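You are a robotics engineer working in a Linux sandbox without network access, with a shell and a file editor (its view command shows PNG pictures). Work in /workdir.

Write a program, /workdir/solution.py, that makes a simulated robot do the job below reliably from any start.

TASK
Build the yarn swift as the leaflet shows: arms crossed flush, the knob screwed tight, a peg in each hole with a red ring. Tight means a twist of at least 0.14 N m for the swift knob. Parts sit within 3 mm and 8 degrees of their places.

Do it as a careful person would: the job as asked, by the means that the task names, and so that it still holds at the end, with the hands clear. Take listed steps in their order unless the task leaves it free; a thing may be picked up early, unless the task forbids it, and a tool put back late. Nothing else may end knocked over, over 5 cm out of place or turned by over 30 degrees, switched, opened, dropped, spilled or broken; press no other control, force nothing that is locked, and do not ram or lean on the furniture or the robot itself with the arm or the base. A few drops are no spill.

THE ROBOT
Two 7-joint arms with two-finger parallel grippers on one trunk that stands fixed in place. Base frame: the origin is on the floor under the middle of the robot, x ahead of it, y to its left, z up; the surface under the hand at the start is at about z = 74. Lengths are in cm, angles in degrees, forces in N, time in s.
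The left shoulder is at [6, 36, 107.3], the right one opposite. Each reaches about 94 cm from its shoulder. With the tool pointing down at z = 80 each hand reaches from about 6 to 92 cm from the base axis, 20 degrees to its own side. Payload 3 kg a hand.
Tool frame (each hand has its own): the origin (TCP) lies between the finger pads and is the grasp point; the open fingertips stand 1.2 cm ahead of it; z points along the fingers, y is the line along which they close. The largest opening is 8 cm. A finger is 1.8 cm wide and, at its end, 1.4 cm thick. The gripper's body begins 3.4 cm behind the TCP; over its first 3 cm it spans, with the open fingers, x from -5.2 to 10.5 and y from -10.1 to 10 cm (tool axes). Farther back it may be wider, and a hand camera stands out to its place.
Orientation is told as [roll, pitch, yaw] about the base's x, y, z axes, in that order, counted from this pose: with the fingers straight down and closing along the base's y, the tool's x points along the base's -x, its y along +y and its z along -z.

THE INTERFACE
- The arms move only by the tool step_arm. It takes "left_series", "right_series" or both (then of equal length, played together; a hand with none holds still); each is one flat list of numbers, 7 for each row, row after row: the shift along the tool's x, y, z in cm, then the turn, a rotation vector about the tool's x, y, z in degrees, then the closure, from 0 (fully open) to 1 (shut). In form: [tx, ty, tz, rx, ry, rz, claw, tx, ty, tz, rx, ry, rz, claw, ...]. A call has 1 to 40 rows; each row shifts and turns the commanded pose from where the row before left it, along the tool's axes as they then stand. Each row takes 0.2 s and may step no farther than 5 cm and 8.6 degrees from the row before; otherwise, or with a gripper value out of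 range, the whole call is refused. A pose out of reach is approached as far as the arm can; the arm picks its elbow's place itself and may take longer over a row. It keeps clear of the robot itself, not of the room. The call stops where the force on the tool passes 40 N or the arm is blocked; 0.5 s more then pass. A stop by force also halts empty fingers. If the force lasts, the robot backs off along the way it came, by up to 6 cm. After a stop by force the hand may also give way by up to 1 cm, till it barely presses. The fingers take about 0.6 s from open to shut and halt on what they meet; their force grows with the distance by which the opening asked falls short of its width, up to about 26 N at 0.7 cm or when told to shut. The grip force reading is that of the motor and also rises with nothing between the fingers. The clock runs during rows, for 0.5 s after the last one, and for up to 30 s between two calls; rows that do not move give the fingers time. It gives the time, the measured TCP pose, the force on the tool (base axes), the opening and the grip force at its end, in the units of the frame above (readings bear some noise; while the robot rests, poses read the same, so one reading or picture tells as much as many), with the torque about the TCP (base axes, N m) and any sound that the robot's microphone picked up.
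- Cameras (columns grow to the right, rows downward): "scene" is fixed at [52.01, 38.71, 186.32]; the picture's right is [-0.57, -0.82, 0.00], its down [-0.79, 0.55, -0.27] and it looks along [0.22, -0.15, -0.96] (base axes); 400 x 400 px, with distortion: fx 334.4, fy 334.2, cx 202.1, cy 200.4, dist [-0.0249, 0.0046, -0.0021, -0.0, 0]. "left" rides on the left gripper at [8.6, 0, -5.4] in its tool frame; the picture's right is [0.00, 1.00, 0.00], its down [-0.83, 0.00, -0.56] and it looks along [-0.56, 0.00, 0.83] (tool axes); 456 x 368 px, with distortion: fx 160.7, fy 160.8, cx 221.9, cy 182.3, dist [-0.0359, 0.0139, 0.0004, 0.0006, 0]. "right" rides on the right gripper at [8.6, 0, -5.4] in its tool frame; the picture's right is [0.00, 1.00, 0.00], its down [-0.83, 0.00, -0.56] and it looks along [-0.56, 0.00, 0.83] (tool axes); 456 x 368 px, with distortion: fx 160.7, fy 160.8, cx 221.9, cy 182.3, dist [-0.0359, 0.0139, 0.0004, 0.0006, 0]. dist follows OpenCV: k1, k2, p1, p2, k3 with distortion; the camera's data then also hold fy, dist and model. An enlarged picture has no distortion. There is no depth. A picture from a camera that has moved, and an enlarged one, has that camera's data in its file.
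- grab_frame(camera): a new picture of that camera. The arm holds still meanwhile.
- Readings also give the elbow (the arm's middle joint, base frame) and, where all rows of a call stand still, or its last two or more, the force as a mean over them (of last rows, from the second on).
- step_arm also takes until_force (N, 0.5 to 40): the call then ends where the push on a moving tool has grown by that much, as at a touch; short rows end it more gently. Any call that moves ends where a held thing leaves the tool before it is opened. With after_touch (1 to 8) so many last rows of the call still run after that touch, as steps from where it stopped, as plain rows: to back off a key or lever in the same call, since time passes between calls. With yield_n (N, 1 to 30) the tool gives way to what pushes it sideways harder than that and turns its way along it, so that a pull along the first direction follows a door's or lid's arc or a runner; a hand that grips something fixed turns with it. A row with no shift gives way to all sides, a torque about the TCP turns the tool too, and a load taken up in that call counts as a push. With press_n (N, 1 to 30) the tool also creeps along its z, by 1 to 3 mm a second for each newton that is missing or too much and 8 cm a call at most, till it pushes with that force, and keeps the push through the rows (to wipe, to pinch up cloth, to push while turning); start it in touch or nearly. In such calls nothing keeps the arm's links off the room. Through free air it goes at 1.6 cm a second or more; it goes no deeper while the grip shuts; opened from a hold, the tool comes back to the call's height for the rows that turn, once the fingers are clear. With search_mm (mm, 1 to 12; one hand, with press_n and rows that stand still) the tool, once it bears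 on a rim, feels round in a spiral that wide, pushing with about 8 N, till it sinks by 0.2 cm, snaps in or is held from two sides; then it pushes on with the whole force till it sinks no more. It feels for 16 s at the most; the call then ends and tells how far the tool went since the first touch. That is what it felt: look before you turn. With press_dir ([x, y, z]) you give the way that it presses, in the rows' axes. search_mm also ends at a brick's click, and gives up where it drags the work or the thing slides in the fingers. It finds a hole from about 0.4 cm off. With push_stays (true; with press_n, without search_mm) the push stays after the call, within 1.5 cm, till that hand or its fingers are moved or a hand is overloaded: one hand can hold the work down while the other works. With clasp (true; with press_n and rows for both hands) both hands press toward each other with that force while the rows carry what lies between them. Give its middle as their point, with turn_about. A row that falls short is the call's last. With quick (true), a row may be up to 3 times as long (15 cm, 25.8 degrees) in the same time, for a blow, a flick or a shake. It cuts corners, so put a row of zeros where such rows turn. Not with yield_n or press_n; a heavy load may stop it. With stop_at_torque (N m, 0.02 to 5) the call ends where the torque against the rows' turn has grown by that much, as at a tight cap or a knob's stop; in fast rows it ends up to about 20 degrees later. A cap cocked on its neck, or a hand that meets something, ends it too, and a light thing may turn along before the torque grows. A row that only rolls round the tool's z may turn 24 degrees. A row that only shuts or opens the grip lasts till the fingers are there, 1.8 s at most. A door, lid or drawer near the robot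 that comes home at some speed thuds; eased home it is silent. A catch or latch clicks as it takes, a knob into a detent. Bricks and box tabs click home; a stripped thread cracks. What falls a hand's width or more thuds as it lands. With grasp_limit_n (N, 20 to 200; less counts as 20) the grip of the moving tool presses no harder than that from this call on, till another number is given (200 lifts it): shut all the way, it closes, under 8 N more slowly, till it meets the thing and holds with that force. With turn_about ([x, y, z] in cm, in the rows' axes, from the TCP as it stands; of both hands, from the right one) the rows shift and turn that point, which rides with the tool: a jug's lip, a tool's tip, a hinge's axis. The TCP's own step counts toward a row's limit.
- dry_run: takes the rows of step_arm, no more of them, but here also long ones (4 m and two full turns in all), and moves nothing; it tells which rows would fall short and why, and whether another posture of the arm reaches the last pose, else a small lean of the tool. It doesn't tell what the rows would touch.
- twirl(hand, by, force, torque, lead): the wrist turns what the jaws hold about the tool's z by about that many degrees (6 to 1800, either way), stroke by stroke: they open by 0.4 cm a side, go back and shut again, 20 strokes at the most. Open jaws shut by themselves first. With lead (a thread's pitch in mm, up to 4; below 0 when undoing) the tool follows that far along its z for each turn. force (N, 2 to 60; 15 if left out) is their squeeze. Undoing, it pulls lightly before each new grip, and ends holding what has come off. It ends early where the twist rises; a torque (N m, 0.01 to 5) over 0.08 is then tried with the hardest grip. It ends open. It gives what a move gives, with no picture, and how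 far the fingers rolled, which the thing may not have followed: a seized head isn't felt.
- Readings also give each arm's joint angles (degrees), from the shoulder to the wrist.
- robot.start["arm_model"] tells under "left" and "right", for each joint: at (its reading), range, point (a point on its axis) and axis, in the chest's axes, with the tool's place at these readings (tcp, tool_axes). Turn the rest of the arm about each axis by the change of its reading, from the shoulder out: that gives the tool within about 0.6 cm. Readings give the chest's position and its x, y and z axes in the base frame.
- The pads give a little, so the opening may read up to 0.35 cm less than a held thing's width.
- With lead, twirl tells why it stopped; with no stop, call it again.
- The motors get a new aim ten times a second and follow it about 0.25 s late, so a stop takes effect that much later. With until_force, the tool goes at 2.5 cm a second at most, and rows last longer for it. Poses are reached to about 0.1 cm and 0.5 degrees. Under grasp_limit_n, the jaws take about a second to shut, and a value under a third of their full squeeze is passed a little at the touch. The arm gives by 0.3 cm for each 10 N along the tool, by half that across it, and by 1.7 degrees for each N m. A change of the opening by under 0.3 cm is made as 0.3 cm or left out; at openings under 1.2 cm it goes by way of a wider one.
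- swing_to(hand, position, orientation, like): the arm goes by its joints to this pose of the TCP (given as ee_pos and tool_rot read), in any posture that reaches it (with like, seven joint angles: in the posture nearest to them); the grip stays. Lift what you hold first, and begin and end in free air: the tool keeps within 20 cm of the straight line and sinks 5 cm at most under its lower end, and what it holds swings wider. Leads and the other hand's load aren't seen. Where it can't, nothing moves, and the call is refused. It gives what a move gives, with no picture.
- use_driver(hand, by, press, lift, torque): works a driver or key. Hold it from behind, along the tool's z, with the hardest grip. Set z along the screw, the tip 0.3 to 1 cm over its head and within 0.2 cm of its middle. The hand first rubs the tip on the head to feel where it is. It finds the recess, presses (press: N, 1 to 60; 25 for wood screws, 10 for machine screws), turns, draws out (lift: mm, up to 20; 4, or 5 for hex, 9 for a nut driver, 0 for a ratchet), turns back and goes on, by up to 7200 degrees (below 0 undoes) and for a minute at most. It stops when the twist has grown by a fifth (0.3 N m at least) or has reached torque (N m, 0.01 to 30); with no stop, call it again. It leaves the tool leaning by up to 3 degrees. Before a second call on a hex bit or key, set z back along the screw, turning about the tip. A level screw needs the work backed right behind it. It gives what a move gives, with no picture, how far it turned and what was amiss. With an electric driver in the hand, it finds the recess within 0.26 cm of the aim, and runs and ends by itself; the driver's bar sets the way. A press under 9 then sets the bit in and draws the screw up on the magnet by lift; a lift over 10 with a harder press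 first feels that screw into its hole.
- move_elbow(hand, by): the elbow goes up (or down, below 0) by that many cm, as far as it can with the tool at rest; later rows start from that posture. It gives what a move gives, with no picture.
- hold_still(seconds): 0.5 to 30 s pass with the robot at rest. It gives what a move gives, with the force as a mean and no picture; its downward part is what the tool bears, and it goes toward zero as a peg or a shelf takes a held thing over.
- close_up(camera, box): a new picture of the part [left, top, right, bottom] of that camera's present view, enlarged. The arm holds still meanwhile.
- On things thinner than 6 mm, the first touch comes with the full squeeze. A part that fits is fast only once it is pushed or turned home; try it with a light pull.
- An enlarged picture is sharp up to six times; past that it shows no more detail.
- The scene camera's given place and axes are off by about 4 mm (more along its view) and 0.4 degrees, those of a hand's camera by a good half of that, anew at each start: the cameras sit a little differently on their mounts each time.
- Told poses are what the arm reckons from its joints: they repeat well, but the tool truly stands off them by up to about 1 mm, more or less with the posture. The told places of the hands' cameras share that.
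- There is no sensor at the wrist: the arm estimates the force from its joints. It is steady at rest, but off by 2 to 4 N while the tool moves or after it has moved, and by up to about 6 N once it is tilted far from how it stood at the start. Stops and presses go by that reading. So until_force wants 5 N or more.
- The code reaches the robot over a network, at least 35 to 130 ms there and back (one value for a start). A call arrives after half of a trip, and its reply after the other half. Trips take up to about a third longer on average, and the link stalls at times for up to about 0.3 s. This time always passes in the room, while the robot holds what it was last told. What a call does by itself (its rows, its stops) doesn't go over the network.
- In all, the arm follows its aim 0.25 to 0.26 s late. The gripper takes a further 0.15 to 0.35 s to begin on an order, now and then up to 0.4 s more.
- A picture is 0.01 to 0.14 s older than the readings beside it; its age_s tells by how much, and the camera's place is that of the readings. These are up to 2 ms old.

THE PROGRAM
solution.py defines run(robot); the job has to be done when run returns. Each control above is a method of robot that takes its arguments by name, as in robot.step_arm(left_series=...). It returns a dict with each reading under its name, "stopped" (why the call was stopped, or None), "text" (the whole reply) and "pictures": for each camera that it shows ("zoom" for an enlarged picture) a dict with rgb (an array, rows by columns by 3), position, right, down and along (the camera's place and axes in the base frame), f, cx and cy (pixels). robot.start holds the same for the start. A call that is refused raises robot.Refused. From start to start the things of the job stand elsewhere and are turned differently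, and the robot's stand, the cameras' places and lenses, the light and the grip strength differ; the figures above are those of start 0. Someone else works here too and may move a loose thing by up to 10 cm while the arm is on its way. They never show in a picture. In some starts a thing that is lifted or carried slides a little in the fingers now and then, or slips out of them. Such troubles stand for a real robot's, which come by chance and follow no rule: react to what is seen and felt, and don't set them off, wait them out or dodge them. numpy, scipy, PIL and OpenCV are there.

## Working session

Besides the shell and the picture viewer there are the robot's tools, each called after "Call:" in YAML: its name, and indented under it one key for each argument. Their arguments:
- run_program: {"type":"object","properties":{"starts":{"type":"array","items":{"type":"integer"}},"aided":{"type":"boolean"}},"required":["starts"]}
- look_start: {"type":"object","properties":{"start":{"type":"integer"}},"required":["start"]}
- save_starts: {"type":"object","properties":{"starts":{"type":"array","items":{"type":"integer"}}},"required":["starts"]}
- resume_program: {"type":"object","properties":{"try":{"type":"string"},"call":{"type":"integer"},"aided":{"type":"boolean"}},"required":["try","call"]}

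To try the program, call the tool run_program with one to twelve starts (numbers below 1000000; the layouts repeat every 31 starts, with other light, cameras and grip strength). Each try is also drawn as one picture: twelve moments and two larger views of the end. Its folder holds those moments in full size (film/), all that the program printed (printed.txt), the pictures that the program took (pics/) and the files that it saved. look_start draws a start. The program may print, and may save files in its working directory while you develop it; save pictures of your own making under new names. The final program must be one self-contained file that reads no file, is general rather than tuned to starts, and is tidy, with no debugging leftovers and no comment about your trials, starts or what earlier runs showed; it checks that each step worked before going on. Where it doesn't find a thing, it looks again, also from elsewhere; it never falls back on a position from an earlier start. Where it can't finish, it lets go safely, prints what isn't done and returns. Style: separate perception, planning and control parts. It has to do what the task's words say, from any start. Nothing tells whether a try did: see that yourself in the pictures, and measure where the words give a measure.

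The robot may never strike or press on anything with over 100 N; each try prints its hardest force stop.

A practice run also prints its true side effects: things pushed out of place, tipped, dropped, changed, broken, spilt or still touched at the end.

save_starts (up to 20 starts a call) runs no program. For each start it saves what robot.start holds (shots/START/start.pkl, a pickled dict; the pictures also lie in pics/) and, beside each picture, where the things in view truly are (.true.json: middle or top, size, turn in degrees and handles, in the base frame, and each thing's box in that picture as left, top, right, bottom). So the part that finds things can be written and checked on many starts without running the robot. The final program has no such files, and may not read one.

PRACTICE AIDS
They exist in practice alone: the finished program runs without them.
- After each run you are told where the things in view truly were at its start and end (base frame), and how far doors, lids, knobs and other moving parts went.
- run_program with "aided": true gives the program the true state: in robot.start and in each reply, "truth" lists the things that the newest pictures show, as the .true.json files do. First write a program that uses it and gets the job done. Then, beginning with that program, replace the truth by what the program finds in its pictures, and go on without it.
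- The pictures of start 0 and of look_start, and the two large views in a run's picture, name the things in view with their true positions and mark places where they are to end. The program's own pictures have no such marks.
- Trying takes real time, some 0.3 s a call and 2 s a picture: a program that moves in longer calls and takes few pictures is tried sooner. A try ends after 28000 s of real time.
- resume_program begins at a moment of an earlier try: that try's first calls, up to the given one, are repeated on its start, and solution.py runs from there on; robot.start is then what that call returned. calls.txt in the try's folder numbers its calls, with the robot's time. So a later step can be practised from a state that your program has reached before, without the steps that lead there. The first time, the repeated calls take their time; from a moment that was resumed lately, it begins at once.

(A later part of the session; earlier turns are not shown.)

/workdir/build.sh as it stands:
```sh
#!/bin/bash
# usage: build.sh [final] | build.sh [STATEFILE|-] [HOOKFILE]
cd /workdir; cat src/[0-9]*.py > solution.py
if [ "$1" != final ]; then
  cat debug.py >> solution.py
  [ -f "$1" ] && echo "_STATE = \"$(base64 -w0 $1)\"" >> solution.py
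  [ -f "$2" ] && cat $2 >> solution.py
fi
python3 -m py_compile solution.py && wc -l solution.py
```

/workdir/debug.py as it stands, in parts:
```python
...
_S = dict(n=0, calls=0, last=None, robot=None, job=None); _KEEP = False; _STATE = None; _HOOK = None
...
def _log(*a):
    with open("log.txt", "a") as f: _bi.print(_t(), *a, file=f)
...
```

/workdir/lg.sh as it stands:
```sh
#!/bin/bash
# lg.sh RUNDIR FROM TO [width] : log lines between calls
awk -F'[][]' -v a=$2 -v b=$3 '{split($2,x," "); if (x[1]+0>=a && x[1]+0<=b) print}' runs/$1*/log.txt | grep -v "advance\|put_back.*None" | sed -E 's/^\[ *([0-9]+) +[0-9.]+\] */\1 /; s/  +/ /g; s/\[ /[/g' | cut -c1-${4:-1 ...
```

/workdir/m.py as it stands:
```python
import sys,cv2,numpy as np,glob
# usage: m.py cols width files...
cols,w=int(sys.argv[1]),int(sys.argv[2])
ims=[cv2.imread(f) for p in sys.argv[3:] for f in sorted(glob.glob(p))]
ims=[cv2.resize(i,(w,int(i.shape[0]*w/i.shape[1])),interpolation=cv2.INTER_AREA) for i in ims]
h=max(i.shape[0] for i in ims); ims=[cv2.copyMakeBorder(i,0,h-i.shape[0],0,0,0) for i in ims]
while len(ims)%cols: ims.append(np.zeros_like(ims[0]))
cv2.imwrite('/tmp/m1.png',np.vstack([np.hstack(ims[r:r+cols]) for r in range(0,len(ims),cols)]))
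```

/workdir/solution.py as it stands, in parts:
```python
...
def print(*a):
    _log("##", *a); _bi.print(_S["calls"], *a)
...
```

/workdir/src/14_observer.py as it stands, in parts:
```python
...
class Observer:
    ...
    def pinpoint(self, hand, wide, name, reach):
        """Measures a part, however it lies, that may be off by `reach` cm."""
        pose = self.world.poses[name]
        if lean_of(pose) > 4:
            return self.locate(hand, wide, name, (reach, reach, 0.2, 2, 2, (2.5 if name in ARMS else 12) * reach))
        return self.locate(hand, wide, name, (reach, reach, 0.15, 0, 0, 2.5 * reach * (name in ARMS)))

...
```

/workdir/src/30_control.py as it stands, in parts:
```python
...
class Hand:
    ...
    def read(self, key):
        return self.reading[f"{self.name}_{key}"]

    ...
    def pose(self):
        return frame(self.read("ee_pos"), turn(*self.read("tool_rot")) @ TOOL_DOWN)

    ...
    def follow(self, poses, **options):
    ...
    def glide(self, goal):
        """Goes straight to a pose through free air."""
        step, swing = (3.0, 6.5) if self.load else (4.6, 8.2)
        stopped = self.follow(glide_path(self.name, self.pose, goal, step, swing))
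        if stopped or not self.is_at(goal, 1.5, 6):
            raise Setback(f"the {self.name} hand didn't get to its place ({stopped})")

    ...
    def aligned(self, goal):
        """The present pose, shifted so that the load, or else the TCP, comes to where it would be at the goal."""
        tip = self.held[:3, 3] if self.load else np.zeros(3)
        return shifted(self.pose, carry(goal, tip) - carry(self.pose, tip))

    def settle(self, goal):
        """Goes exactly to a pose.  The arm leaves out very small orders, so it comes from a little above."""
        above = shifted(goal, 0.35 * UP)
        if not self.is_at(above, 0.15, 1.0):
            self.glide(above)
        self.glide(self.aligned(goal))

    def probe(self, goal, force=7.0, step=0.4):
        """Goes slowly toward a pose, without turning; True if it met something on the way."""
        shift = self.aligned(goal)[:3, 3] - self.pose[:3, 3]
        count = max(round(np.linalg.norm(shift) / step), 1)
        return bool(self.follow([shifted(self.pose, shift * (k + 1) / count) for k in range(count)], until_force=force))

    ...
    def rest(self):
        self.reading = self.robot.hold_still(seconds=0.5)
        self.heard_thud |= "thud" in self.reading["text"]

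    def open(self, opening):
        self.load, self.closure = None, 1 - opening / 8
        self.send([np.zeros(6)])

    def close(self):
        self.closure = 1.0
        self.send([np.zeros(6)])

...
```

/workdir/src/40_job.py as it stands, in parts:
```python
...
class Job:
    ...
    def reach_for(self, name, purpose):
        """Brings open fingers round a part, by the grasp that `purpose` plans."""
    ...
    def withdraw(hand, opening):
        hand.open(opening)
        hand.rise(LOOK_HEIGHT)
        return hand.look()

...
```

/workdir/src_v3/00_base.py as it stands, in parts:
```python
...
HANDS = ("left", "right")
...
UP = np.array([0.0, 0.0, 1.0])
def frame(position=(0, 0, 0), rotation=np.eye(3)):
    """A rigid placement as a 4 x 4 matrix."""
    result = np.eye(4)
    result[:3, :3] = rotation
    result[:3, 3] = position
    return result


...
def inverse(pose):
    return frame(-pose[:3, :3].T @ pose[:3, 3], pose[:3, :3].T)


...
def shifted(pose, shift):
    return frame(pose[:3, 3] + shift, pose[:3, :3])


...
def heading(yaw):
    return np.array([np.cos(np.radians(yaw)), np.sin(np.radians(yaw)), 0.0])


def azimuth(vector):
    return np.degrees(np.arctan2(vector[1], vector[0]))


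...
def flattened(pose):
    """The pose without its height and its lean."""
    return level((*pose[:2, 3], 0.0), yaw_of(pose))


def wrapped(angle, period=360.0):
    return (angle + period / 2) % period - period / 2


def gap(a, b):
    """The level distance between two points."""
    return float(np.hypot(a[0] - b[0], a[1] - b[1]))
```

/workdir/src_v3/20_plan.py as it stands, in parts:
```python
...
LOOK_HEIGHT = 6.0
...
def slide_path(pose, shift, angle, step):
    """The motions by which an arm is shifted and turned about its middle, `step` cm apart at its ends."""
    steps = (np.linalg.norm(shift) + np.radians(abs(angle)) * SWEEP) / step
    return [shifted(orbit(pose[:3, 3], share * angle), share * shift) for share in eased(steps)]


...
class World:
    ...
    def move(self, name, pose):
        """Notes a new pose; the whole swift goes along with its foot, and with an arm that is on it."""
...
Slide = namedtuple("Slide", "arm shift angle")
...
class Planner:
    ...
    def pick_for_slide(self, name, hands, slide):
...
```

```bash
cd /workdir && ls runs/021_start127 | head -20; for d in runs/021_start{127,131,137,138,142}; do echo $d; grep -i "depth_in_hole\|plant" $d/printed.txt | cut -c1-70 | tr '\n' ';' | sed 's/  */ /g' | cut -c1-420; echo; done; grep -n "def screw_down" -A62 src_v1/40_job.py | grep -n "tighten\|TIGHT\|press_n\|roll" 
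```

```text
calls.txt
f002.jpg
f003.jpg
f004.jpg
f005.jpg
f006.jpg
f007.jpg
f008.jpg
f009.jpg
f010.jpg
f011.jpg
f012.jpg
f013.jpg
f014.jpg
f015.jpg
f016.jpg
f017.jpg
f018.jpg
f019.jpg
f020.jpg
runs/021_start127
[ 428 493.4] plant right:peg 3;[ 442 506.7] -> depth_in_hole 0.83;[ 468 533.7] plant right:peg 1;[ 481 545.4] -> depth_in_hole 0.02;[ 494 556.6] -> depth_in_hole 0.24;[ 510 570.0] -> depth_in_hole 0.68;[ 541 599.5] plant right:peg 2;[ 558 615.6] -> depth_in_hole 0.76;[ 588 644.5] plant right:peg 4;[ 604 658.9] -> depth_in_hole 0.78;

runs/021_start131
[ 376 444.6] plant right:peg 4;[ 392 458.2] -> depth_in_hole 0.80;[ 421 485.5] plant right:peg 3;[ 437 500.9] -> depth_in_hole 0.73;[ 468 530.8] plant right:peg 2;[ 482 543.5] -> depth_in_hole -0.51;[ 592 662.8] plant right:peg 1;[ 606 677.7] -> depth_in_hole 0.82;

runs/021_start137
[ 470 526.4] plant right:peg 4;[ 486 541.4] -> depth_in_hole 0.82;[ 517 571.3] plant right:peg 2;[ 532 584.7] -> depth_in_hole 0.80;[ 562 612.9] plant right:peg 1;[ 575 625.9] -> depth_in_hole 0.78;

runs/021_start138
[ 477 552.5] plant right:peg 4;[ 494 568.4] -> depth_in_hole 0.18;[ 506 577.2] -> depth_in_hole 0.13;[ 518 586.2] -> depth_in_hole 0.13;[ 530 595.0] -> depth_in_hole 0.69;[ 561 623.6] plant right:peg 2;[ 575 636.1] -> depth_in_hole 0.81;[ 600 659.0] plant right:peg 3;[ 617 674.1] -> depth_in_hole 0.82;[ 647 701.1] plant right:peg 1;[ 662 714.4] -> depth_in_hole 0.77;

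runs/021_start142
[ 426 459.4] plant right:peg 2;[ 443 475.6] -> depth_in_hole 0.78;[ 472 502.2] plant right:peg 4;[ 488 515.1] -> depth_in_hole 0.23;[ 504 527.0] -> depth_in_hole 0.86;[ 536 559.8] plant left:peg 3;[ 550 572.2] -> depth_in_hole 0.67;[ 649 669.7] plant right:peg 1;[ 665 684.5] -> depth_in_hole 0.81;

2:301-        """Runs the knob down the thread stroke by stroke, and tightens it."""
14:313-                hand.roll(STROKE, PITCH * STROKE / 360)
15:314-            elif self.tighten(hand, idle, push):
34:333-            hand.roll(back / 4)
43:342-    def tighten(self, hand, idle, push):
49:348-        hand.send([np.zeros(6)] * 4, press_n=push, push_stays=True)
50:349-        while len(twists) < STROKE // 20 and (len(twists) < 4 or np.mean(twists[-4:]) < TIGHT):
51:350-            hand.roll(20, rate=5, press_n=push, push_stays=True)
56:355-        if np.mean(twists[-4:]) < TIGHT:
```

```bash
cd /workdir && python3 m.py 3 530 $(for s in 124 127 131 137 138 142; do ls runs/021_start$s/film/* | sort | sed -n 12p; done); ls runs/021_start124/film
```

```text
00_0s.png
01_37s.png
02_61s.png
03_97s.png
04_122s.png
05_168s.png
06_209s.png
07_295s.png
08_368s.png
09_508s.png
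10_593s.png
11_673s.png
```

View /tmp/m1.png

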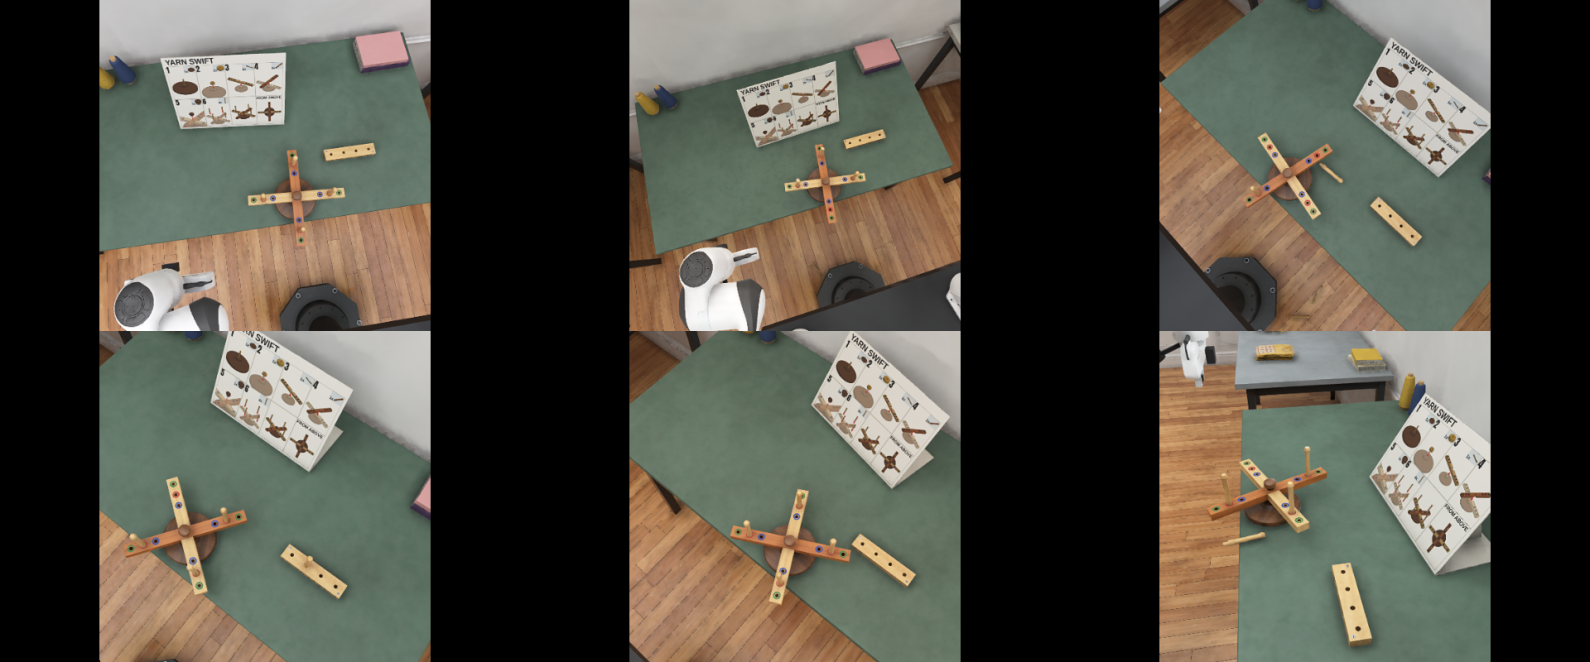

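```bash
cd /workdir && cat > snap.py <<'EOF'
def run(robot):
    print("t0", robot.start.get("time_s"), robot.start.get("right_contact_force"), robot.start.get("right_wrist_torque"), robot.start.get("right_width"))
    for k in range(9):
        r = robot.grab_frame(camera="scene")
        print(r.get("time_s"), r["pictures"]["scene"].get("age_s"), " ".join("%s%s y%.0f t%.0f" % (t["name"][6] if "peg" in t["name"] else t["name"][:7:6], str(t["centre"]).replace(" ", ""), t["yaw"], t["tilt"]) for t in r["truth"] if any(k in t["name"] for k in ("peg", "arm", "foot")) and not (abs(t["centre"][2] - 79.9) < .06 and "peg" in t["name"])))
EOF
cp snap.py solution.py
```

```text
(no output)
```

Call:
resume_program:
  try: "042_start167"
  call: 477
  aided: true

```text
start 167: the program ran to its end; ended at 543 s after 9 calls; force stops 0; side effects: swift peg1 on the floor; swift peg0 is still touched; picture: runs/043_start167/film.png
truly, at the start (base frame, cm): swift foot middle [75.5, -2.6, 78.2], turned 108.0 degrees; bearing ring middle [73.0, -24.3, 74.5], turned 24.0 degrees; lower swift arm middle [84.8, 18.2, 75.0], turned -157.0 degrees; upper swift arm middle [84.2, 47.0, 75.0], turned -37.0 degrees; skein peg middle [81.0, -21.0, 79.9], turned -90.0 degrees; skein peg middle [81.0, -26.0, 79.9], turned -90.0 degrees; skein peg middle [81.0, -31.0, 79.9], turned -90.0 degrees; skein peg middle [81.0, -36.0, 79.9], turned -90.0 degrees; swift knob middle [63.5, -26.5, 75.3], turned 134.0 degrees
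truly, at the end (base frame, cm): swift foot middle [66.4, -2.9, 78.2], turned 30.0 degrees; bearing ring middle [66.3, -2.9, 78.5], turned -32.0 degrees; lower swift arm middle [66.4, -2.9, 80.0], turned 97.0 degrees; upper swift arm middle [66.4, -2.9, 80.0], turned 7.0 degrees; skein peg middle [67.8, -14.9, 86.0], turned -108.0 degrees; skein peg middle [25.7, -14.0, 3.2], turned -126.0 degrees; skein peg middle [81.0, -31.0, 79.9], turned -90.0 degrees; skein peg middle [81.0, -36.0, 79.9], turned -90.0 degrees; swift knob middle [66.4, -2.9, 82.5], turned 150.0 degrees
t0 542.2 [0.3, -0.4, 1.1] [-0.01, -0.07, 0.16] 1.3
None 0.078 sf[66.4,-3.0,78.2] y31 t0 ls[66.4,-3.0,80.0] y97 t0 us[66.4,-3.0,80.0] y7 t0 p[67.8,-14.9,86.0] y-108 t0 p[78.1,-2.0,84.9] y-38 t6
None 0.055 sf[66.4,-2.9,78.2] y30 t0 ls[66.4,-2.9,80.0] y96 t2 us[66.4,-2.9,80.1] y5 t3 p[67.8,-14.9,86.0] y-108 t0 p[76.3,-3.5,87.5] y-43 t32
None 0.089 sf[66.4,-2.9,78.2] y30 t0 ls[66.3,-2.9,80.0] y97 t0 us[66.4,-3.0,80.0] y7 t0 p[67.8,-14.9,86.0] y-108 t0 p[69.7,-9.5,87.9] y-16 t139
None 0.066 sf[66.4,-2.9,78.2] y30 t0 ls[66.4,-2.9,80.0] y97 t0 us[66.4,-2.9,80.0] y7 t0 p[67.8,-14.9,86.0] y-108 t0 p[63.3,-12.0,85.3] y52 t131
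None 0.043 sf[66.4,-2.9,78.2] y30 t0 ls[66.4,-2.9,80.0] y97 t0 us[66.4,-2.9,80.0] y7 t0 p[67.8,-14.9,86.0] y-108 t0 p[57.3,-12.1,74.9] y39 t67
None 0.086 sf[66.4,-2.9,78.2] y30 t0 ls[66.4,-2.9,80.0] y97 t0 us[66.4,-2.9,80.0] y7 t1 p[67.8,-14.9,86.0] y-108 t0 p[49.7,-12.6,73.5] y89 t80
None 0.063 sf[66.4,-2.9,78.2] y30 t0 ls[66.4,-2.9,80.0] y97 t0 us[66.4,-2.9,80.0] y7 t1 p[67.8,-14.9,86.0] y-108 t0 p[42.0,-13.0,61.7] y148 t44
None 0.096 sf[66.4,-2.9,78.2] y30 t0 ls[66.4,-2.9,80.0] y97 t0 us[66.4,-2.9,80.0] y7 t0 p[67.8,-14.9,86.0] y-108 t0 p[35.2,-13.4,40.8] y-153 t21
None 0.063 sf[66.4,-2.9,78.2] y30 t0 ls[66.4,-2.9,80.0] y97 t0 us[66.4,-2.9,80.0] y7 t0 p[67.8,-14.9,86.0] y-108 t0 p[28.3,-13.8,10.1] y-105 t38
```

```bash
cd /workdir && ls runs/042_start173/state* | sed 's/.*state//' | sort -n | tail -4 | tr '\n' ' '; ./lg.sh 042_start173 590 630 110 | tail -14; cat > hx.py <<'EOF'
_prev = {}
def _snap(job, tag, hand=None):
    r = job.robot.grab_frame(camera="scene"); T = r["truth"]
    get = lambda k: [t for t in T if k in t["name"]]
    lo, up = (get("lower") or [None])[0], (get("upper") or [None])[0]
    ref = lo["yaw"] if lo else 0; c = np.array((lo or up or dict(centre=[0, 0, 0]))["centre"])
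    pegs = sorted((round(wrapped(azimuth(np.array(t["centre"]) - c) - ref + 45) // 90) % 4, t) for t in get("peg") if abs(t["centre"][2] - 79.9) > .06) if len(get("peg")) < 2 else \
        sorted(((round(wrapped(azimuth(np.array(t["centre"]) - c) - ref + 45) // 90) % 4, t) for t in get("peg") if abs(t["centre"][2] - 79.9) > .06), key=lambda p: p[0])
    s = " ".join("%d:%+.0f/%.0f%s" % (k, wrapped(t["yaw"] - ref), t["tilt"], "" if abs(t["centre"][2] - 84.9) < .15 else "@%.1f" % t["centre"][2]) for k, t in pegs)
    s += " L%.0f/%.0f" % (lo["yaw"], lo["tilt"]) if lo else ""
    s += " U%.0f/%.0f" % (wrapped(up["yaw"] - ref), up["tilt"]) if up else ""
    s += " F%.0f" % get("foot")[0]["yaw"] if get("foot") else ""
    if hand: s += " f%s" % hand.read("contact_force")
    _log("ZZ", tag, s)
    return all(abs(t["centre"][2] - 84.9) < 1.3 and t["tilt"] < 8 for k, t in pegs)
EOF
cat hx.py - > h6.py <<'EOF'
def _hook(job):
    world = job.world; name = "lower arm"
    for k in range(4):
        job.robot.hold_still(seconds=15); _snap(job, "idle")
    for k in range(3):
        slide = Slide(name, 0 * UP, -60 if k % 2 == 0 else 60)
        hand, _ = job.reach_for(name, lambda planner, name, hands: planner.pick_for_slide(name, HANDS, slide))
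        _snap(job, "before", hand)
        start = hand.pose
        for a in range(1, 7):
            hand.follow([motion @ hand.pose for motion in slide_path(world.poses[name], slide.shift, slide.angle / 6, 1.2)], until_force=14)
            if not _snap(job, "slid", hand): return True
        world.move(name, flattened(hand.pose) @ inverse(flattened(start)) @ world.poses[name])
        for a in range(3):
            job.robot.hold_still(seconds=10)
            if not _snap(job, "held", hand): return True
        job.observer.pinpoint(hand, job.withdraw(hand, 4.9), name, 2.0)
        if not _snap(job, "left", hand): return True
    return True
_HOOK = _hook
EOF
```

```text
541.z 567.z 588.z 613.z 601 f073 l held peg 4 sup 0.95 n322 [72.2 31.26 81.55] y-70.8 l0.3 d [-0.09 -0.05 0.02] [0.06 0.01 -0. ]
602 f074 l upper arm sup 0.91 n701 [60.92 27.11 78.96] y-160.3 l0.1 d [0.01 -0. -0.02] [-0.01 -0.06 -0.01]
607 f075 l upper arm sup 0.92 n637 [60.92 27.12 78.99] y-160.0 l0.2 d [-0.01 -0.01 0.02] [0.05 -0.02 0.22]
607 -> depth_in_hole left r12.0 out.y +1.0 | aimed x 0.05 y 0.04 z -0.40 | seen x -0.00 y 0.04 | dlean 0.1 dya
613 f076 l peg 4 sup 0.99 n410 [72.2 31.3 79.55] y-70.7 l0.6 d [-0.13 0.02 0.09] [0.02 -0.57 -0. ]
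613 inspect
617 f077 l foot sup 0.83 n101 [60.98 27.14 74. ] y-198.8 l0.0 d [-0.14 0.01 0. ] [0. 0. -0.]
618 f078 l upper arm sup 0.88 n1012 [60.98 27.06 79.01] y-159.8 l0.1 d [0.05 0.11 0.04] [0. 0.01 3.08]
619 f079 l peg 1 sup 0.96 n372 [64.81 15.78 79.42] y-0.0 l0.8 d [-0.32 0.17 -0.08] [0.55 0.55 0. ]
620 f080 l peg 2 sup 0.91 n414 [57.02 38.44 79.62] y-0.0 l0.3 d [0.13 0.28 0.12] [0.28 -0.15 -0. ]
621 f081 l peg 3 sup 0.74 n228 [72.15 31.25 79.63] y-0.0 l0.1 d [-0.1 0.05 0.13] [0.11 -0.02 -0. ]
622 f082 l peg 4 sup 0.74 n362 [49.69 22.93 79.51] y-0.0 l0.2 d [-0.03 0.01 -0.01] [0.06 0.17 0. ]
623 ## The swift is built.
623 end
```

```bash
cd /workdir && ./build.sh runs/042_start173/state613.z h6.py
```

```text
2555 solution.py
```

Call:
resume_program:
  try: "042_start173"
  call: 613
  aided: true

```text
start 173: the program ran to its end; ended at 900 s after 137 calls; force stops 0; side effects: none; picture: runs/044_start173/film.png
truly, at the start (base frame, cm): swift foot middle [75.8, 34.2, 78.2], turned -97.0 degrees; bearing ring middle [80.0, 11.0, 74.5], turned -115.0 degrees; lower swift arm middle [73.5, 49.1, 75.0], turned -3.0 degrees; upper swift arm middle [85.5, 62.2, 75.0], turned -178.0 degrees; skein peg middle [76.0, -1.0, 79.9], turned -90.0 degrees; skein peg middle [76.0, -6.0, 79.9], turned -90.0 degrees; skein peg middle [76.0, -11.0, 79.9], turned -90.0 degrees; skein peg middle [76.0, -16.0, 79.9], turned -90.0 degrees; swift knob middle [71.9, 6.4, 75.3], turned 168.0 degrees
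truly, at the end (base frame, cm): swift foot middle [60.9, 27.1, 78.2], turned -159.0 degrees; lower swift arm middle [60.9, 27.1, 80.0], turned 55.0 degrees; upper swift arm middle [60.9, 27.1, 80.0], turned -34.0 degrees; skein peg middle [71.0, 20.5, 84.9], turned 173.0 degrees; skein peg middle [54.1, 17.3, 84.9], turned -177.0 degrees; skein peg middle [67.8, 37.1, 84.9], turned 10.0 degrees; skein peg middle [50.9, 33.8, 84.9], turned 123.0 degrees; swift knob middle [60.9, 27.1, 82.5], turned 146.0 degrees
```

```bash
cd /workdir && cat > zz.sh <<'EOF'
#!/bin/bash
d=$(ls -d runs/* | tail -1); grep -h "ZZ\|SOUND\|STOP\|##\|Error\|File" $d/log.txt | sed -E 's/^\[ *([0-9]+) +([0-9.]+)\] *(ZZ )?/\2 /; s/, /,/g' | cut -c1-${1:-120}
EOF
chmod +x zz.sh; ./zz.sh
```

```text
675.6 idle 0:-45/0 1:+67/0 2:+128/0 3:+118/0 L109/0 U-89/0 F-159
691.2 idle 0:-45/0 1:+67/0 2:+128/0 3:+118/0 L109/0 U-89/0 F-159
706.8 idle 0:-45/0 1:+67/0 2:+128/0 3:+118/0 L109/0 U-89/0 F-159
722.4 idle 0:-45/0 1:+67/0 2:+128/0 3:+118/0 L109/0 U-89/0 F-159
737.0 before 0:-45/0 1:+67/0 2:+128/0 3:+118/0 L109/0 U-89/0 F-159 f[-0.4,-1.2,1.6]
738.5 slid 0:-45/0 1:+68/0 2:+128/0 3:+118/0 L104/0 U-88/0 F-159 f[-1.8,-0.5,-0.2]
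740.1 slid 0:-45/0 1:+67/0 2:+127/0 3:+117/0 L95/0 U-89/0 F-159 f[-0.6,-0.9,-0.5]
741.7 slid 0:-45/0 1:+68/0 2:+128/0 3:+118/0 L85/0 U-88/0 F-159 f[-0.3,-0.5,-0.2]
743.3 slid 0:-45/0 1:+67/0 2:+127/0 3:+117/0 L76/0 U-89/0 F-159 f[0.4,-1.3,1.1]
744.9 slid 0:-45/0 1:+68/0 2:+128/0 3:+118/0 L65/0 U-88/0 F-159 f[0.0,0.5,0.5]
746.5 slid 0:-45/0 1:+68/0 2:+128/0 3:+118/0 L56/0 U-89/0 F-159 f[0.9,-0.1,-0.3]
757.1 held 0:-45/0 1:+68/0 2:+128/0 3:+118/0 L56/0 U-89/0 F-159 f[0.9,-0.1,-0.3]
767.7 held 0:-45/0 1:+68/0 2:+128/0 3:+118/0 L56/0 U-89/0 F-159 f[0.9,-0.1,-0.3]
778.3 held 0:-45/0 1:+68/0 2:+128/0 3:+118/0 L56/0 U-89/0 F-159 f[0.9,-0.1,-0.3]
781.9 left 0:-45/0 1:+68/0 2:+128/0 3:+118/0 L56/0 U-89/0 F-159 f[0.4,-0.8,0.0]
796.8 before 0:-45/0 1:+68/0 2:+128/0 3:+118/0 L56/0 U-89/0 F-159 f[-2.1,0.4,2.3]
798.4 slid 0:-45/0 1:+68/0 2:+128/0 3:+118/0 L60/0 U-88/0 F-159 f[-1.7,0.3,1.4]
800.0 slid 0:-45/0 1:+67/0 2:+128/0 3:+118/0 L70/0 U-89/0 F-159 f[-1.4,0.1,0.2]
801.6 slid 0:-45/0 1:+67/0 2:+128/0 3:+117/0 L80/0 U-89/0 F-159 f[-0.8,0.0,-0.3]
803.2 slid 0:-45/0 1:+67/0 2:+128/0 3:+117/0 L90/0 U-90/0 F-159 f[-2.9,-0.8,-0.2]
804.8 slid 0:-45/0 1:+66/0 2:+128/0 3:+117/0 L100/0 U-90/0 F-159 f[-1.0,-0.2,0.2]
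806.4 slid 0:-45/0 1:+67/0 2:+128/0 3:+117/0 L110/0 U-90/0 F-159 f[-1.4,1.4,0.7]
817.0 held 0:-45/0 1:+67/0 2:+128/0 3:+117/0 L110/0 U-90/0 F-159 f[-1.4,1.4,0.7]
827.6 held 0:-45/0 1:+67/0 2:+128/0 3:+117/0 L110/0 U-90/0 F-159 f[-1.4,1.4,0.7]
838.2 held 0:-45/0 1:+67/0 2:+128/0 3:+117/0 L110/0 U-90/0 F-159 f[-1.4,1.4,0.7]
841.6 left 0:-45/0 1:+67/0 2:+128/0 3:+117/0 L110/0 U-90/0 F-159 f[-1.5,0.2,0.9]
854.9 before 0:-45/0 1:+67/0 2:+128/0 3:+117/0 L110/0 U-90/0 F-159 f[0.5,-0.8,1.8]
856.5 slid 0:-45/0 1:+66/0 2:+128/0 3:+117/0 L105/0 U-90/0 F-159 f[-1.3,-0.5,0.5]
858.1 slid 0:-45/0 1:+67/0 2:+128/0 3:+118/0 L95/0 U-89/0 F-159 f[-0.5,0.3,1.2]
859.7 slid 0:-45/0 1:+67/0 2:+128/0 3:+117/0 L86/0 U-89/0 F-159 f[-0.1,0.8,1.3]
861.3 slid 0:-45/0 1:+67/0 2:+128/0 3:+117/0 L76/0 U-89/0 F-159 f[0.5,-0.2,0.4]
862.9 slid 0:-45/0 1:+67/0 2:+128/0 3:+117/0 L66/0 U-89/0 F-159 f[0.7,-0.3,0.7]
864.5 slid 0:-45/0 1:+68/0 2:+128/0 3:+118/0 L55/0 U-89/0 F-159 f[-0.3,0.0,0.7]
875.1 held 0:-45/0 1:+68/0 2:+128/0 3:+118/0 L55/0 U-89/0 F-159 f[-0.3,0.0,0.7]
885.6 held 0:-45/0 1:+68/0 2:+128/0 3:+118/0 L55/0 U-89/0 F-159 f[-0.3,0.0,0.7]
896.2 held 0:-45/0 1:+68/0 2:+128/0 3:+118/0 L55/0 U-89/0 F-159 f[-0.3,0.0,0.7]
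899.8 left 0:-45/0 1:+68/0 2:+128/0 3:+118/0 L55/0 U-89/0 F-159 f[0.0,-1.1,0.4]
```

```bash
cd /workdir; ./lg.sh 042_start175 653 675 130; grep -E "^(66[7-9]|67[01]) " runs/042_start175/joints.txt | cut -c1-60; sed -n 667,672p runs/042_start175/calls.txt | tr '\n' ';'; echo; echo; ./lg.sh 042_start168 645 700 130 | grep -v "held\|rings"; echo; ./lg.sh 042_start177 648 662 130
```

```text
653 f075 r peg 1 sup 0.89 n414 [66.2 -1.92 79.5 ] y27.4 l0.5 d [-0.06 -0.05 0.08] [-0.22 -0.48 0. ]
653 handle peg 2
653 slide Slide(arm='lower arm', shift=array([0., 0., 0.]), angle=np.int64(90))
653 reach_for lower arm
660 f076 l lower arm sup 0.90 n379 [60.94 9.05 79.02] y26.8 l0.3 d [0.01 0. 0.02] [0.01 -0. 1.79]
660 -> read_rings [-1.89 2.26 -0.75]
668 f077 l lower arm sup 0.94 n666 [60.95 9.07 79.06] y26.9 l0.3 d [0.02 0.01 0.03] [0. -0. 0.07]
670 -> reach_for left open 4.4 cost 1.5 tool [51.99, 4.54, 80.4] [0.2, 0.3, -153.3]
671 SOUND heard: thud, thud, thud, thud
669 left [51.89, 4.48, 80.68] [0.2, 0.3, -153.3] [30.3, 27.2
670 left [51.99, 4.54, 80.4] [0.2, 0.3, -153.3] [30.2, 27.7,
671 left [65.49, 0.05, 80.46] [0.2, 0.6, -63.1] [43.4, 47.1,
667 741.0 s grab_frame;668 741.0 s close_up;669 741.9 s step_arm;670 742.7 s step_arm;671 749.8 s step_arm;672 750.9 s step_arm;

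645 f075 r upper arm sup 0.94 n740 [61.81 15.67 78.93] y-48.1 l0.4 d [0.03 -0.01 0.03] [0.08 0.13 0.09]
650 f076 r upper arm sup 0.93 n663 [61.83 15.73 78.94] y-48.3 l1.1 d [-0.04 0.06 0.01] [0.03 1.03 -0.18]
650 -> depth_in_hole right r12.0 out.y -1.0 | aimed x 0.03 y -0.02 z -0.41 | seen x 0.05 y -0.02 | dlean 1.0 dyaw -0.2 0.20
656 f078 r upper arm sup 0.93 n778 [61.81 15.68 78.9 ] y-48.3 l0.3 d [-0.01 0.01 -0.03] [-0.03 -0.01 -0.17]
663 f080 r upper arm sup 0.93 n736 [61.81 15.66 78.88] y-48.3 l0.3 d [0.01 -0.01 -0.02] [-0.03 -0.01 -0.02]
669 f081 r upper arm sup 0.93 n641 [61.82 15.68 78.93] y-47.9 l0.4 d [-0.01 0.02 0.05] [0.06 -0.03 0.39]
669 -> depth_in_hole right r12.0 out.y -1.0 | aimed x -0.08 y 0.03 z -0.45 | seen x 0.02 y 0.02 | dlean 0.1 dyaw 0.4 0.50
675 f082 r peg 2 sup 0.95 n412 [69.93 6.72 79.51] y41.2 l0.7 d [0.01 -0.11 0.12] [-0.08 -0.67 0. ]
675 handle peg 3
675 slide Slide(arm='lower arm', shift=array([0., 0., 0.]), angle=np.int64(-90))
675 reach_for lower arm
681 f083 l lower arm sup 0.90 n367 [61.66 15.69 79.01] y-138.9 l0.1 d [0.17 0.02 0.04] [-0. -0. -0.28]
688 f084 l lower arm sup 0.96 n706 [61.67 15.68 78.99] y-138.8 l0.1 d [0. 0.01 -0.02] [0. 0. 0.09]
690 -> reach_for left open 4.4 cost 1.5 tool [69.31, 22.22, 80.49] [0.0, 0.3, 41.3]
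696 f085 l lower arm sup 0.92 n422 [61.68 15.66 79. ] y-227.1 l0.1 d [-0.08 -0.04 0. ] [0. 0. 1.67]
696 handle peg 3
696 reach_for peg 3

648 f080 r held peg 4 sup 0.86 n352 [63.49 15.68 81.75] y-10.7 l0.1 d [-0.02 -0.05 0.04] [-0.09 0.03 -0. ]
649 f081 r lower arm sup 0.94 n744 [61.27 3.87 79.06] y-100.9 l0.1 d [0.02 -0.01 -0. ] [0.05 -0.04 -0.02]
655 f082 r lower arm sup 0.96 n656 [61.25 3.88 79.08] y-101.0 l0.1 d [-0. -0.03 0.01] [0.01 -0.04 -0.04]
655 -> depth_in_hole right r12.0 out.y +1.0 | aimed x -0.02 y 0.06 z -0.51 | seen x -0.04 y 0.05 | dlean 0.0 dyaw -0.0 0.51
661 f083 r peg 4 sup 0.23 n362 [63.83 15.78 79.16] y-10.4 l0.6 d [0.25 0.15 -0.38] [0.15 -0.63 -0. ]
661 ## setback: the peg 4 isn't where it was last seen
661 look_around
```

```bash
cd /workdir && ./lg.sh 042_start168 696 830 130 | grep "depth\|slide\|##\|SOUND\|look_around\| r peg . sup\|inspect" | head -24; cd runs/042_start175; python3 ../../m.py 2 800 f076.jpg f077.jpg f078.jpg ../042_start177/f082.jpg ../042_start177/f083.jpg ../042_start178/f067.jpg
```

```text
703 f086 r peg 3 sup 0.97 n474 [76.07 -15.98 74.42] y0.0 l0.0 d [0.21 0.01 -0.08] [0. 0. 0.]
711 f087 r peg 3 sup 0.97 n378 [76.09 -15.99 74.43] y0.0 l0.0 d [0.02 -0. 0.01] [0. 0. 0.]
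734 -> depth_in_hole right r12.0 out.y -1.0 | aimed x 0.02 y 0.02 z -0.51 | seen x -0.05 y 0.04 | dlean 0.1 dyaw -0.3 0.50
740 f093 r peg 3 sup 0.95 n372 [69.94 6.79 79.48] y42.9 l0.5 d [-0.09 -0.01 -0.03] [-0.1 -0.46 -0. ]
740 slide Slide(arm='lower arm', shift=array([0., 0., 0.]), angle=np.int64(-90))
756 SOUND heard: thud, thud, thud
761 look_around
775 inspect
```

View /tmp/m1.png

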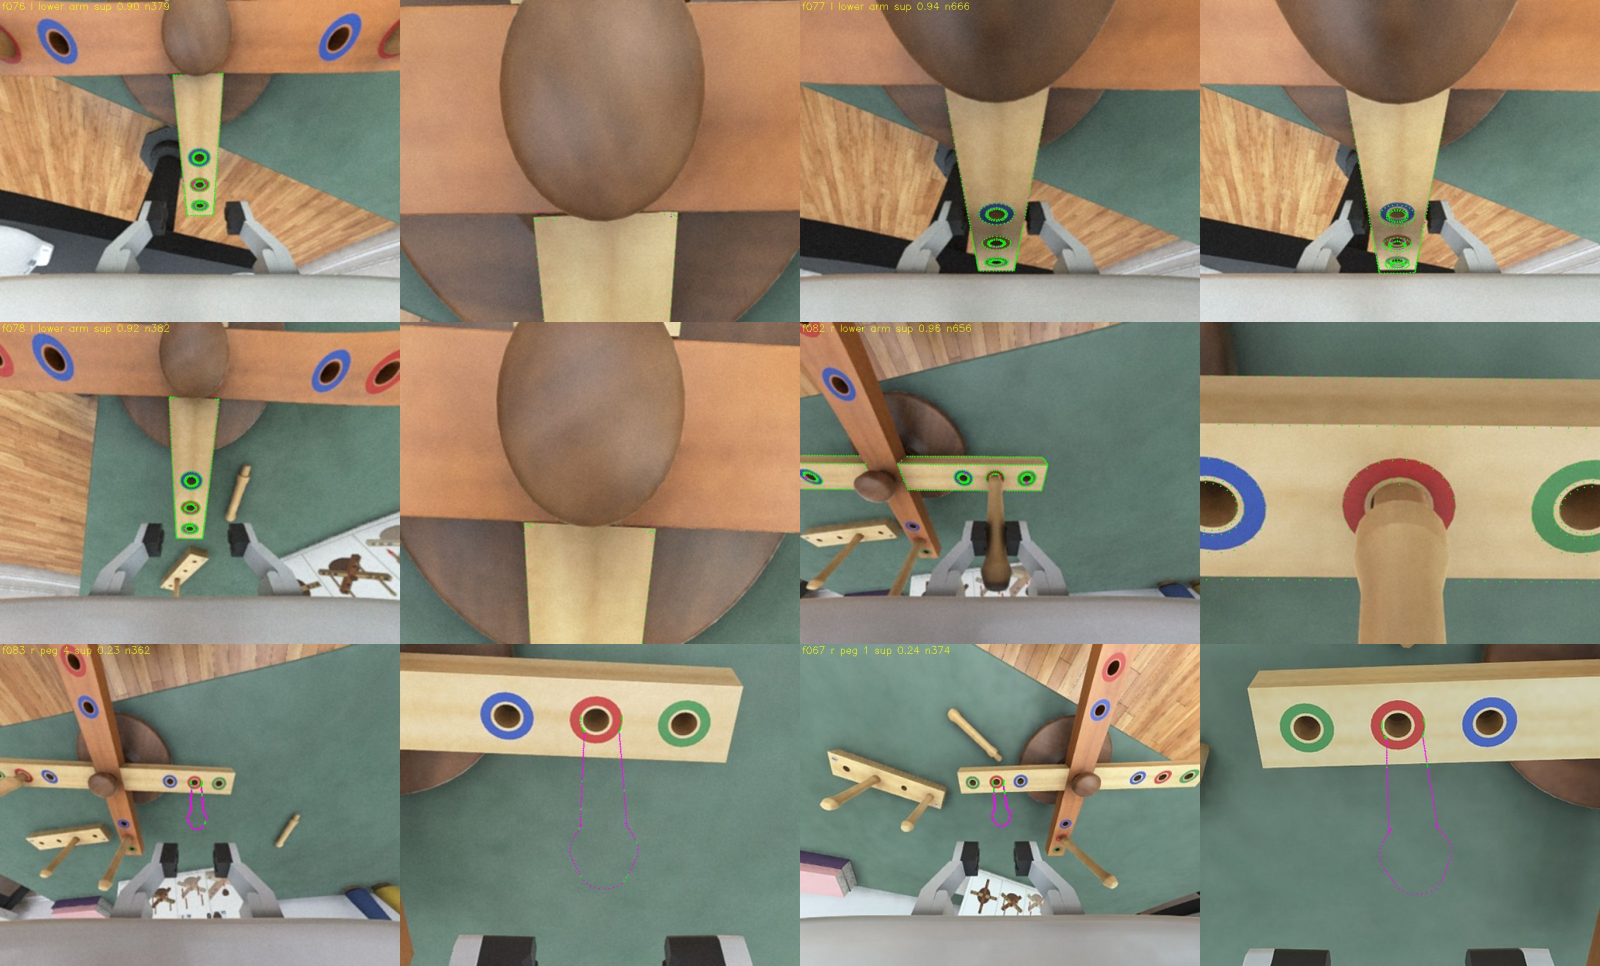

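```bash
cd /workdir && cat > hx.py <<'EOF'
def _state(job):
    T = job.robot.grab_frame(camera="scene")["truth"]
    get = lambda k: [t for t in T if k in t["name"]]
    lo = (get("lower") or [None])[0]; ref = lo["yaw"] if lo else 0; c = job.world.axis
    pegs = {round(wrapped(azimuth(np.array(t["centre"]) - c) - ref) / 90) % 4: t for t in get("peg") if abs(t["centre"][2] - 79.9) > .06}
    ok = all(abs(t["centre"][2] - 84.9) < 1.7 and t["tilt"] < 8 and abs(gap(t["centre"], c) - 12) < .7 for t in pegs.values()) and not any(h.heard_thud for h in job.hands.values())
    return ok, {k: wrapped(t["yaw"] - ref) for k, t in pegs.items()}, pegs
class _Watch:
    def __init__(s, job): s.job = job; s.last = _state(job)[1]; s.out = []
    def __call__(s, tag=""):
        ok, y, pegs = _state(s.job)
        d = {k: round(wrapped(v - s.last[k])) for k, v in y.items() if k in s.last and abs(wrapped(v - s.last[k])) > 2.5}
        s.last.update(y); s.out.append(tag + "".join("[%d:%+d]" % kv for kv in d.items()) + ("" if ok else " THROWN " + " ".join("%s t%d" % (t["centre"], t["tilt"]) for t in pegs.values())))
        return ok
    def flush(s, title):
        _log("ZZ", title, len(s.out), " ".join(o or "." for o in s.out)); s.out = []
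EOF
cat hx.py - > h7.py <<'EOF'
def _hook(job):
    world, hand = job.world, job.hands["left"]; rng = np.random.default_rng(SEED)
    hand.probe(shifted(hand.pose, -(LOOK_HEIGHT + 0.18) * UP)); home = hand.pose
    w = _Watch(job)
    for h, n in PLAN:
        for k in range(n):
            hand.glide(hand.aligned(shifted(home, 0.4 * UP))); hand.glide(hand.aligned(home)); z = hand.pose[2, 3]
            hand.close()
            hand.probe(shifted(hand.pose, np.r_[rng.normal(0, .03, 2), h + 0.7]), step=0.23)
            hand.probe(shifted(hand.pose, (z + h - hand.pose[2, 3]) * UP), step=0.23); dz = hand.pose[2, 3] - z
            if not w("c"): w.flush("h%.2f" % h); return True
            hand.open(2.6); hand.rest()
            if not w("%d" % round(100 * dz)): w.flush("h%.2f" % h); return True
        w.flush("h%.2f" % h)
    return True
_HOOK = _hook
SEED = 1; PLAN = [(0.0, 25), (0.18, 25), (0.4, 25)]
EOF
./build.sh runs/042_start173/state613.z h7.py; sed -i 's/cut -c1-${1:-120}/sed "s\/ c \/ \/g" | cut -c1-${1:-700}/' zz.sh
```

```text
2553 solution.py
```

Call:
resume_program:
  try: "042_start173"
  call: 613
  aided: true

```text
start 173: the program ran to its end; ended at 733 s after 92 calls; force stops 0; side effects: swift peg2 on the floor; swift peg0 is still touched; picture: runs/045_start173/film.png
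truly, at the start (base frame, cm): swift foot middle [75.8, 34.2, 78.2], turned -97.0 degrees; bearing ring middle [80.0, 11.0, 74.5], turned -115.0 degrees; lower swift arm middle [73.5, 49.1, 75.0], turned -3.0 degrees; upper swift arm middle [85.5, 62.2, 75.0], turned -178.0 degrees; skein peg middle [76.0, -1.0, 79.9], turned -90.0 degrees; skein peg middle [76.0, -6.0, 79.9], turned -90.0 degrees; skein peg middle [76.0, -11.0, 79.9], turned -90.0 degrees; skein peg middle [76.0, -16.0, 79.9], turned -90.0 degrees; swift knob middle [71.9, 6.4, 75.3], turned 168.0 degrees
truly, at the end (base frame, cm): swift foot middle [60.9, 27.1, 78.2], turned -159.0 degrees; lower swift arm middle [60.9, 27.1, 80.0], turned 112.0 degrees; upper swift arm middle [60.9, 27.1, 80.0], turned 21.0 degrees; skein peg middle [72.1, 31.4, 85.0], turned -137.0 degrees; skein peg middle [71.9, 12.1, 74.8], turned 94.0 degrees; skein peg middle [44.6, 26.2, 0.8], turned 139.0 degrees; skein peg middle [49.7, 22.8, 84.9], turned -174.0 degrees; swift knob middle [60.9, 27.1, 82.5], turned 146.0 degrees; leaflet middle [104.3, 17.8, 87.3], turned -83.0 degrees
```

```bash
cd /workdir && ./zz.sh
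```

```text
732.0 SOUND heard: thud,thud
733.1 h0.00 19 -2 3 3 -1 1 -1 5 2 7 c[3:-4][2:-146][1:+7] THROWN [72.1,31.4,85.0] t0 [71.9,12.1,74.8] t90 [49.7,22.8,84.9] t0
```

```bash
cd /workdir && sed -i 's/ and not any(h.heard_thud for h in job.hands.values())//' hx.py && python3 - <<'EOF'
s=open('/workdir/hx.py').read()
s=s[:s.index("class _Watch")]+'''class _Watch:
    def __init__(s, job): s.job = job; s.last = s.read(); s.out = []
    def read(s):
        _, y, pegs = _state(s.job)
        return {k: y[k] for k, t in pegs.items() if -.3 < t["centre"][2] - 84.9 < 3.7 and t["tilt"] < 8 and abs(gap(t["centre"], s.job.world.axis) - 12) < .7}
    def __call__(s, tag=""):
        y = s.read()
        d = "".join("[%d:%s]" % (k, "%+d" % wrapped(y[k] - v) if k in y else "X") for k, v in s.last.items() if k not in y or abs(wrapped(y[k] - v)) > 2.5)
        s.last = y; s.out.append(tag + d)
        return len(y)
    def flush(s, title):
        _log("ZZ", title, len(s.out), "".join(o or "." for o in s.out)); s.out = []
'''
open('/workdir/hx.py','w').write(s)
EOF
cat hx.py - > h8.py <<'EOF'
def _hook(job):
    world, hand = job.world, job.hands["left"]
    hand.probe(shifted(hand.pose, -(LOOK_HEIGHT + 0.18) * UP)); home = hand.pose
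    w = _Watch(job); hand.close(); w("c")
    hand.probe(shifted(hand.pose, 0.6 * UP), step=0.3); w("u"); mid = hand.pose; w.flush("start")
    for a in (90, 270):
        hand.settle(mid @ frame(0.12 * heading(a))); w("m")
        for k in range(12):
            job.robot.hold_still(seconds=4)
            if w() < 2: w.flush("end"); return True
        hand.rest(); w.flush("still %d f%s" % (a, hand.read("contact_force")))
    for a in (90, 270, 0):
        hand.settle(mid @ frame(0.12 * heading(a))); w("m"); p = hand.pose
        for k in range(15):
            hand.follow([shifted(p, z * UP) for z in (.25, .5, .25, 0, -.25, 0) * 2])
            if w() < 2: w.flush("end"); return True
        hand.rest(); w.flush("moving %d f%s" % (a, hand.read("contact_force")))
    return True
_HOOK = _hook
EOF
./build.sh runs/042_start173/state613.z h8.py
```

```text
2558 solution.py
```

Call:
resume_program:
  try: "042_start173"
  call: 613
  aided: true

```text
start 173: the program ran to its end; ended at 924 s after 167 calls; force stops 0; side effects: swift peg2 on the floor; swift peg3 on the floor; swift peg0 is still touched; picture: runs/046_start173/film.png
truly, at the start (base frame, cm): swift foot middle [75.8, 34.2, 78.2], turned -97.0 degrees; bearing ring middle [80.0, 11.0, 74.5], turned -115.0 degrees; lower swift arm middle [73.5, 49.1, 75.0], turned -3.0 degrees; upper swift arm middle [85.5, 62.2, 75.0], turned -178.0 degrees; skein peg middle [76.0, -1.0, 79.9], turned -90.0 degrees; skein peg middle [76.0, -6.0, 79.9], turned -90.0 degrees; skein peg middle [76.0, -11.0, 79.9], turned -90.0 degrees; skein peg middle [76.0, -16.0, 79.9], turned -90.0 degrees; swift knob middle [71.9, 6.4, 75.3], turned 168.0 degrees
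truly, at the end (base frame, cm): swift foot middle [60.8, 27.2, 78.2], turned -159.0 degrees; lower swift arm middle [60.8, 27.1, 80.0], turned 109.0 degrees; upper swift arm middle [60.8, 27.1, 80.0], turned 19.0 degrees; skein peg middle [72.1, 31.2, 85.4], turned -146.0 degrees; skein peg middle [64.6, 15.8, 84.9], turned -57.0 degrees; skein peg middle [35.4, 37.1, 0.8], turned 91.0 degrees; skein peg middle [57.2, 49.4, 0.8], turned 158.0 degrees; swift knob middle [60.8, 27.2, 82.5], turned 146.0 degrees; leaflet middle [104.3, 17.8, 87.3], turned -83.0 degrees
```

```bash
cd /workdir && ./zz.sh
```

```text
665.6 start 2 cu
723.5 still 90 f[-0.1,0.3,-0.8] 13 m............
781.2 still 270 f[0.8,-0.8,0.1] 13 m............
828.8 moving 90 f[-0.5,-0.4,0.1] 16 m...............
839.2 SOUND heard: thud,thud,thud,thud
842.2 SOUND heard: thud,thud,thud
876.3 moving 270 f[-1.5,0.6,0.1] 16 m..[3:-5][2:+68][0:X][1:X]............
924.1 moving 0 f[-1.2,-0.1,-0.3] 16 m...............
```

```bash
cd /workdir && cat hx.py - > h7.py <<'EOF'
def _hook(job):
    world, hand = job.world, job.hands["left"]; rng = np.random.default_rng(SEED)
    hand.probe(shifted(hand.pose, -(LOOK_HEIGHT + 0.18) * UP)); home = hand.pose
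    w = _Watch(job); base = world.poses["peg 4"][:3, 3]
    def own():
        return [t for t in _S["truth"] if "peg" in t["name"] and gap(t["centre"], base) < 1.5 and t["tilt"] < 8]
    for h, n, first in PLAN:
        for k in range(n):
            here = shifted(home, (np.array(own()[0]["centre"]) - base) * [1, 1, 0] * (gap(own()[0]["centre"], base) > .3))
            hand.glide(hand.aligned(shifted(here, 0.4 * UP))); hand.glide(hand.aligned(here)); z = hand.pose[2, 3]
            hand.close()
            hand.follow([shifted(hand.pose, np.r_[rng.normal(0, .03, 2), h + 0.3])])
            hand.follow([shifted(hand.pose, (z + h - hand.pose[2, 3]) * UP)]); dz = hand.pose[2, 3] - z
            w("c"); 
            if first: hand.open(first); hand.rest()
            hand.open(2.6); hand.rest(); w()
            if not own(): w.flush("h%.2f LOST" % h); return True
            if own()[0]["centre"][2] > 85.05: w.out.append("^%.1f" % own()[0]["centre"][2])
        w.flush("h%.2f dz %.2f" % (h, dz))
    return True
_HOOK = _hook
SEED = 1; PLAN = [(1.3, 50, 0), (0.18, 50, 0)]
EOF
./build.sh runs/042_start173/state613.z h7.py; sed -i 's/s\/ c \/ \/g/s\/c\\.\/.\/g/' zz.sh; cat zz.sh
```

```text
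2561 solution.py
#!/bin/bash
d=$(ls -d runs/* | tail -1); grep -h "ZZ\|SOUND\|STOP\|##\|Error\|File" $d/log.txt | sed -E 's/^\[ *([0-9]+) +([0-9.]+)\] *(ZZ )?/\2 /; s/, /,/g' | sed "s/c\././g" | cut -c1-${1:-700}
```

Call:
resume_program:
  try: "042_start173"
  call: 613
  aided: true

```text
start 173: the program ran to its end; ended at 670 s after 14 calls; force stops 0; side effects: swift peg2 on the floor; swift peg3 on the floor; picture: runs/047_start173/film.png
truly, at the start (base frame, cm): swift foot middle [75.8, 34.2, 78.2], turned -97.0 degrees; bearing ring middle [80.0, 11.0, 74.5], turned -115.0 degrees; lower swift arm middle [73.5, 49.1, 75.0], turned -3.0 degrees; upper swift arm middle [85.5, 62.2, 75.0], turned -178.0 degrees; skein peg middle [76.0, -1.0, 79.9], turned -90.0 degrees; skein peg middle [76.0, -6.0, 79.9], turned -90.0 degrees; skein peg middle [76.0, -11.0, 79.9], turned -90.0 degrees; skein peg middle [76.0, -16.0, 79.9], turned -90.0 degrees; swift knob middle [71.9, 6.4, 75.3], turned 168.0 degrees
truly, at the end (base frame, cm): swift foot middle [67.2, 28.2, 78.2], turned 176.0 degrees; lower swift arm middle [67.2, 28.2, 80.0], turned 19.0 degrees; upper swift arm middle [67.2, 28.2, 80.0], turned -71.0 degrees; skein peg middle [63.9, 20.4, 77.3], turned -127.0 degrees; skein peg middle [74.4, 20.4, 74.8], turned -74.0 degrees; skein peg middle [44.6, 56.0, 0.8], turned 21.0 degrees; skein peg middle [55.9, 29.7, 78.4], turned 23.0 degrees; swift knob middle [67.2, 28.2, 82.5], turned 121.0 degrees; leaflet middle [104.3, 17.8, 87.3], turned -83.0 degrees
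```

```bash
cd /workdir && ./zz.sh
```

```text
670.0 SOUND heard: thud,thud,thud
670.0 h1.30 LOST 2 c[3:X][2:X][0:X][1:X]
```

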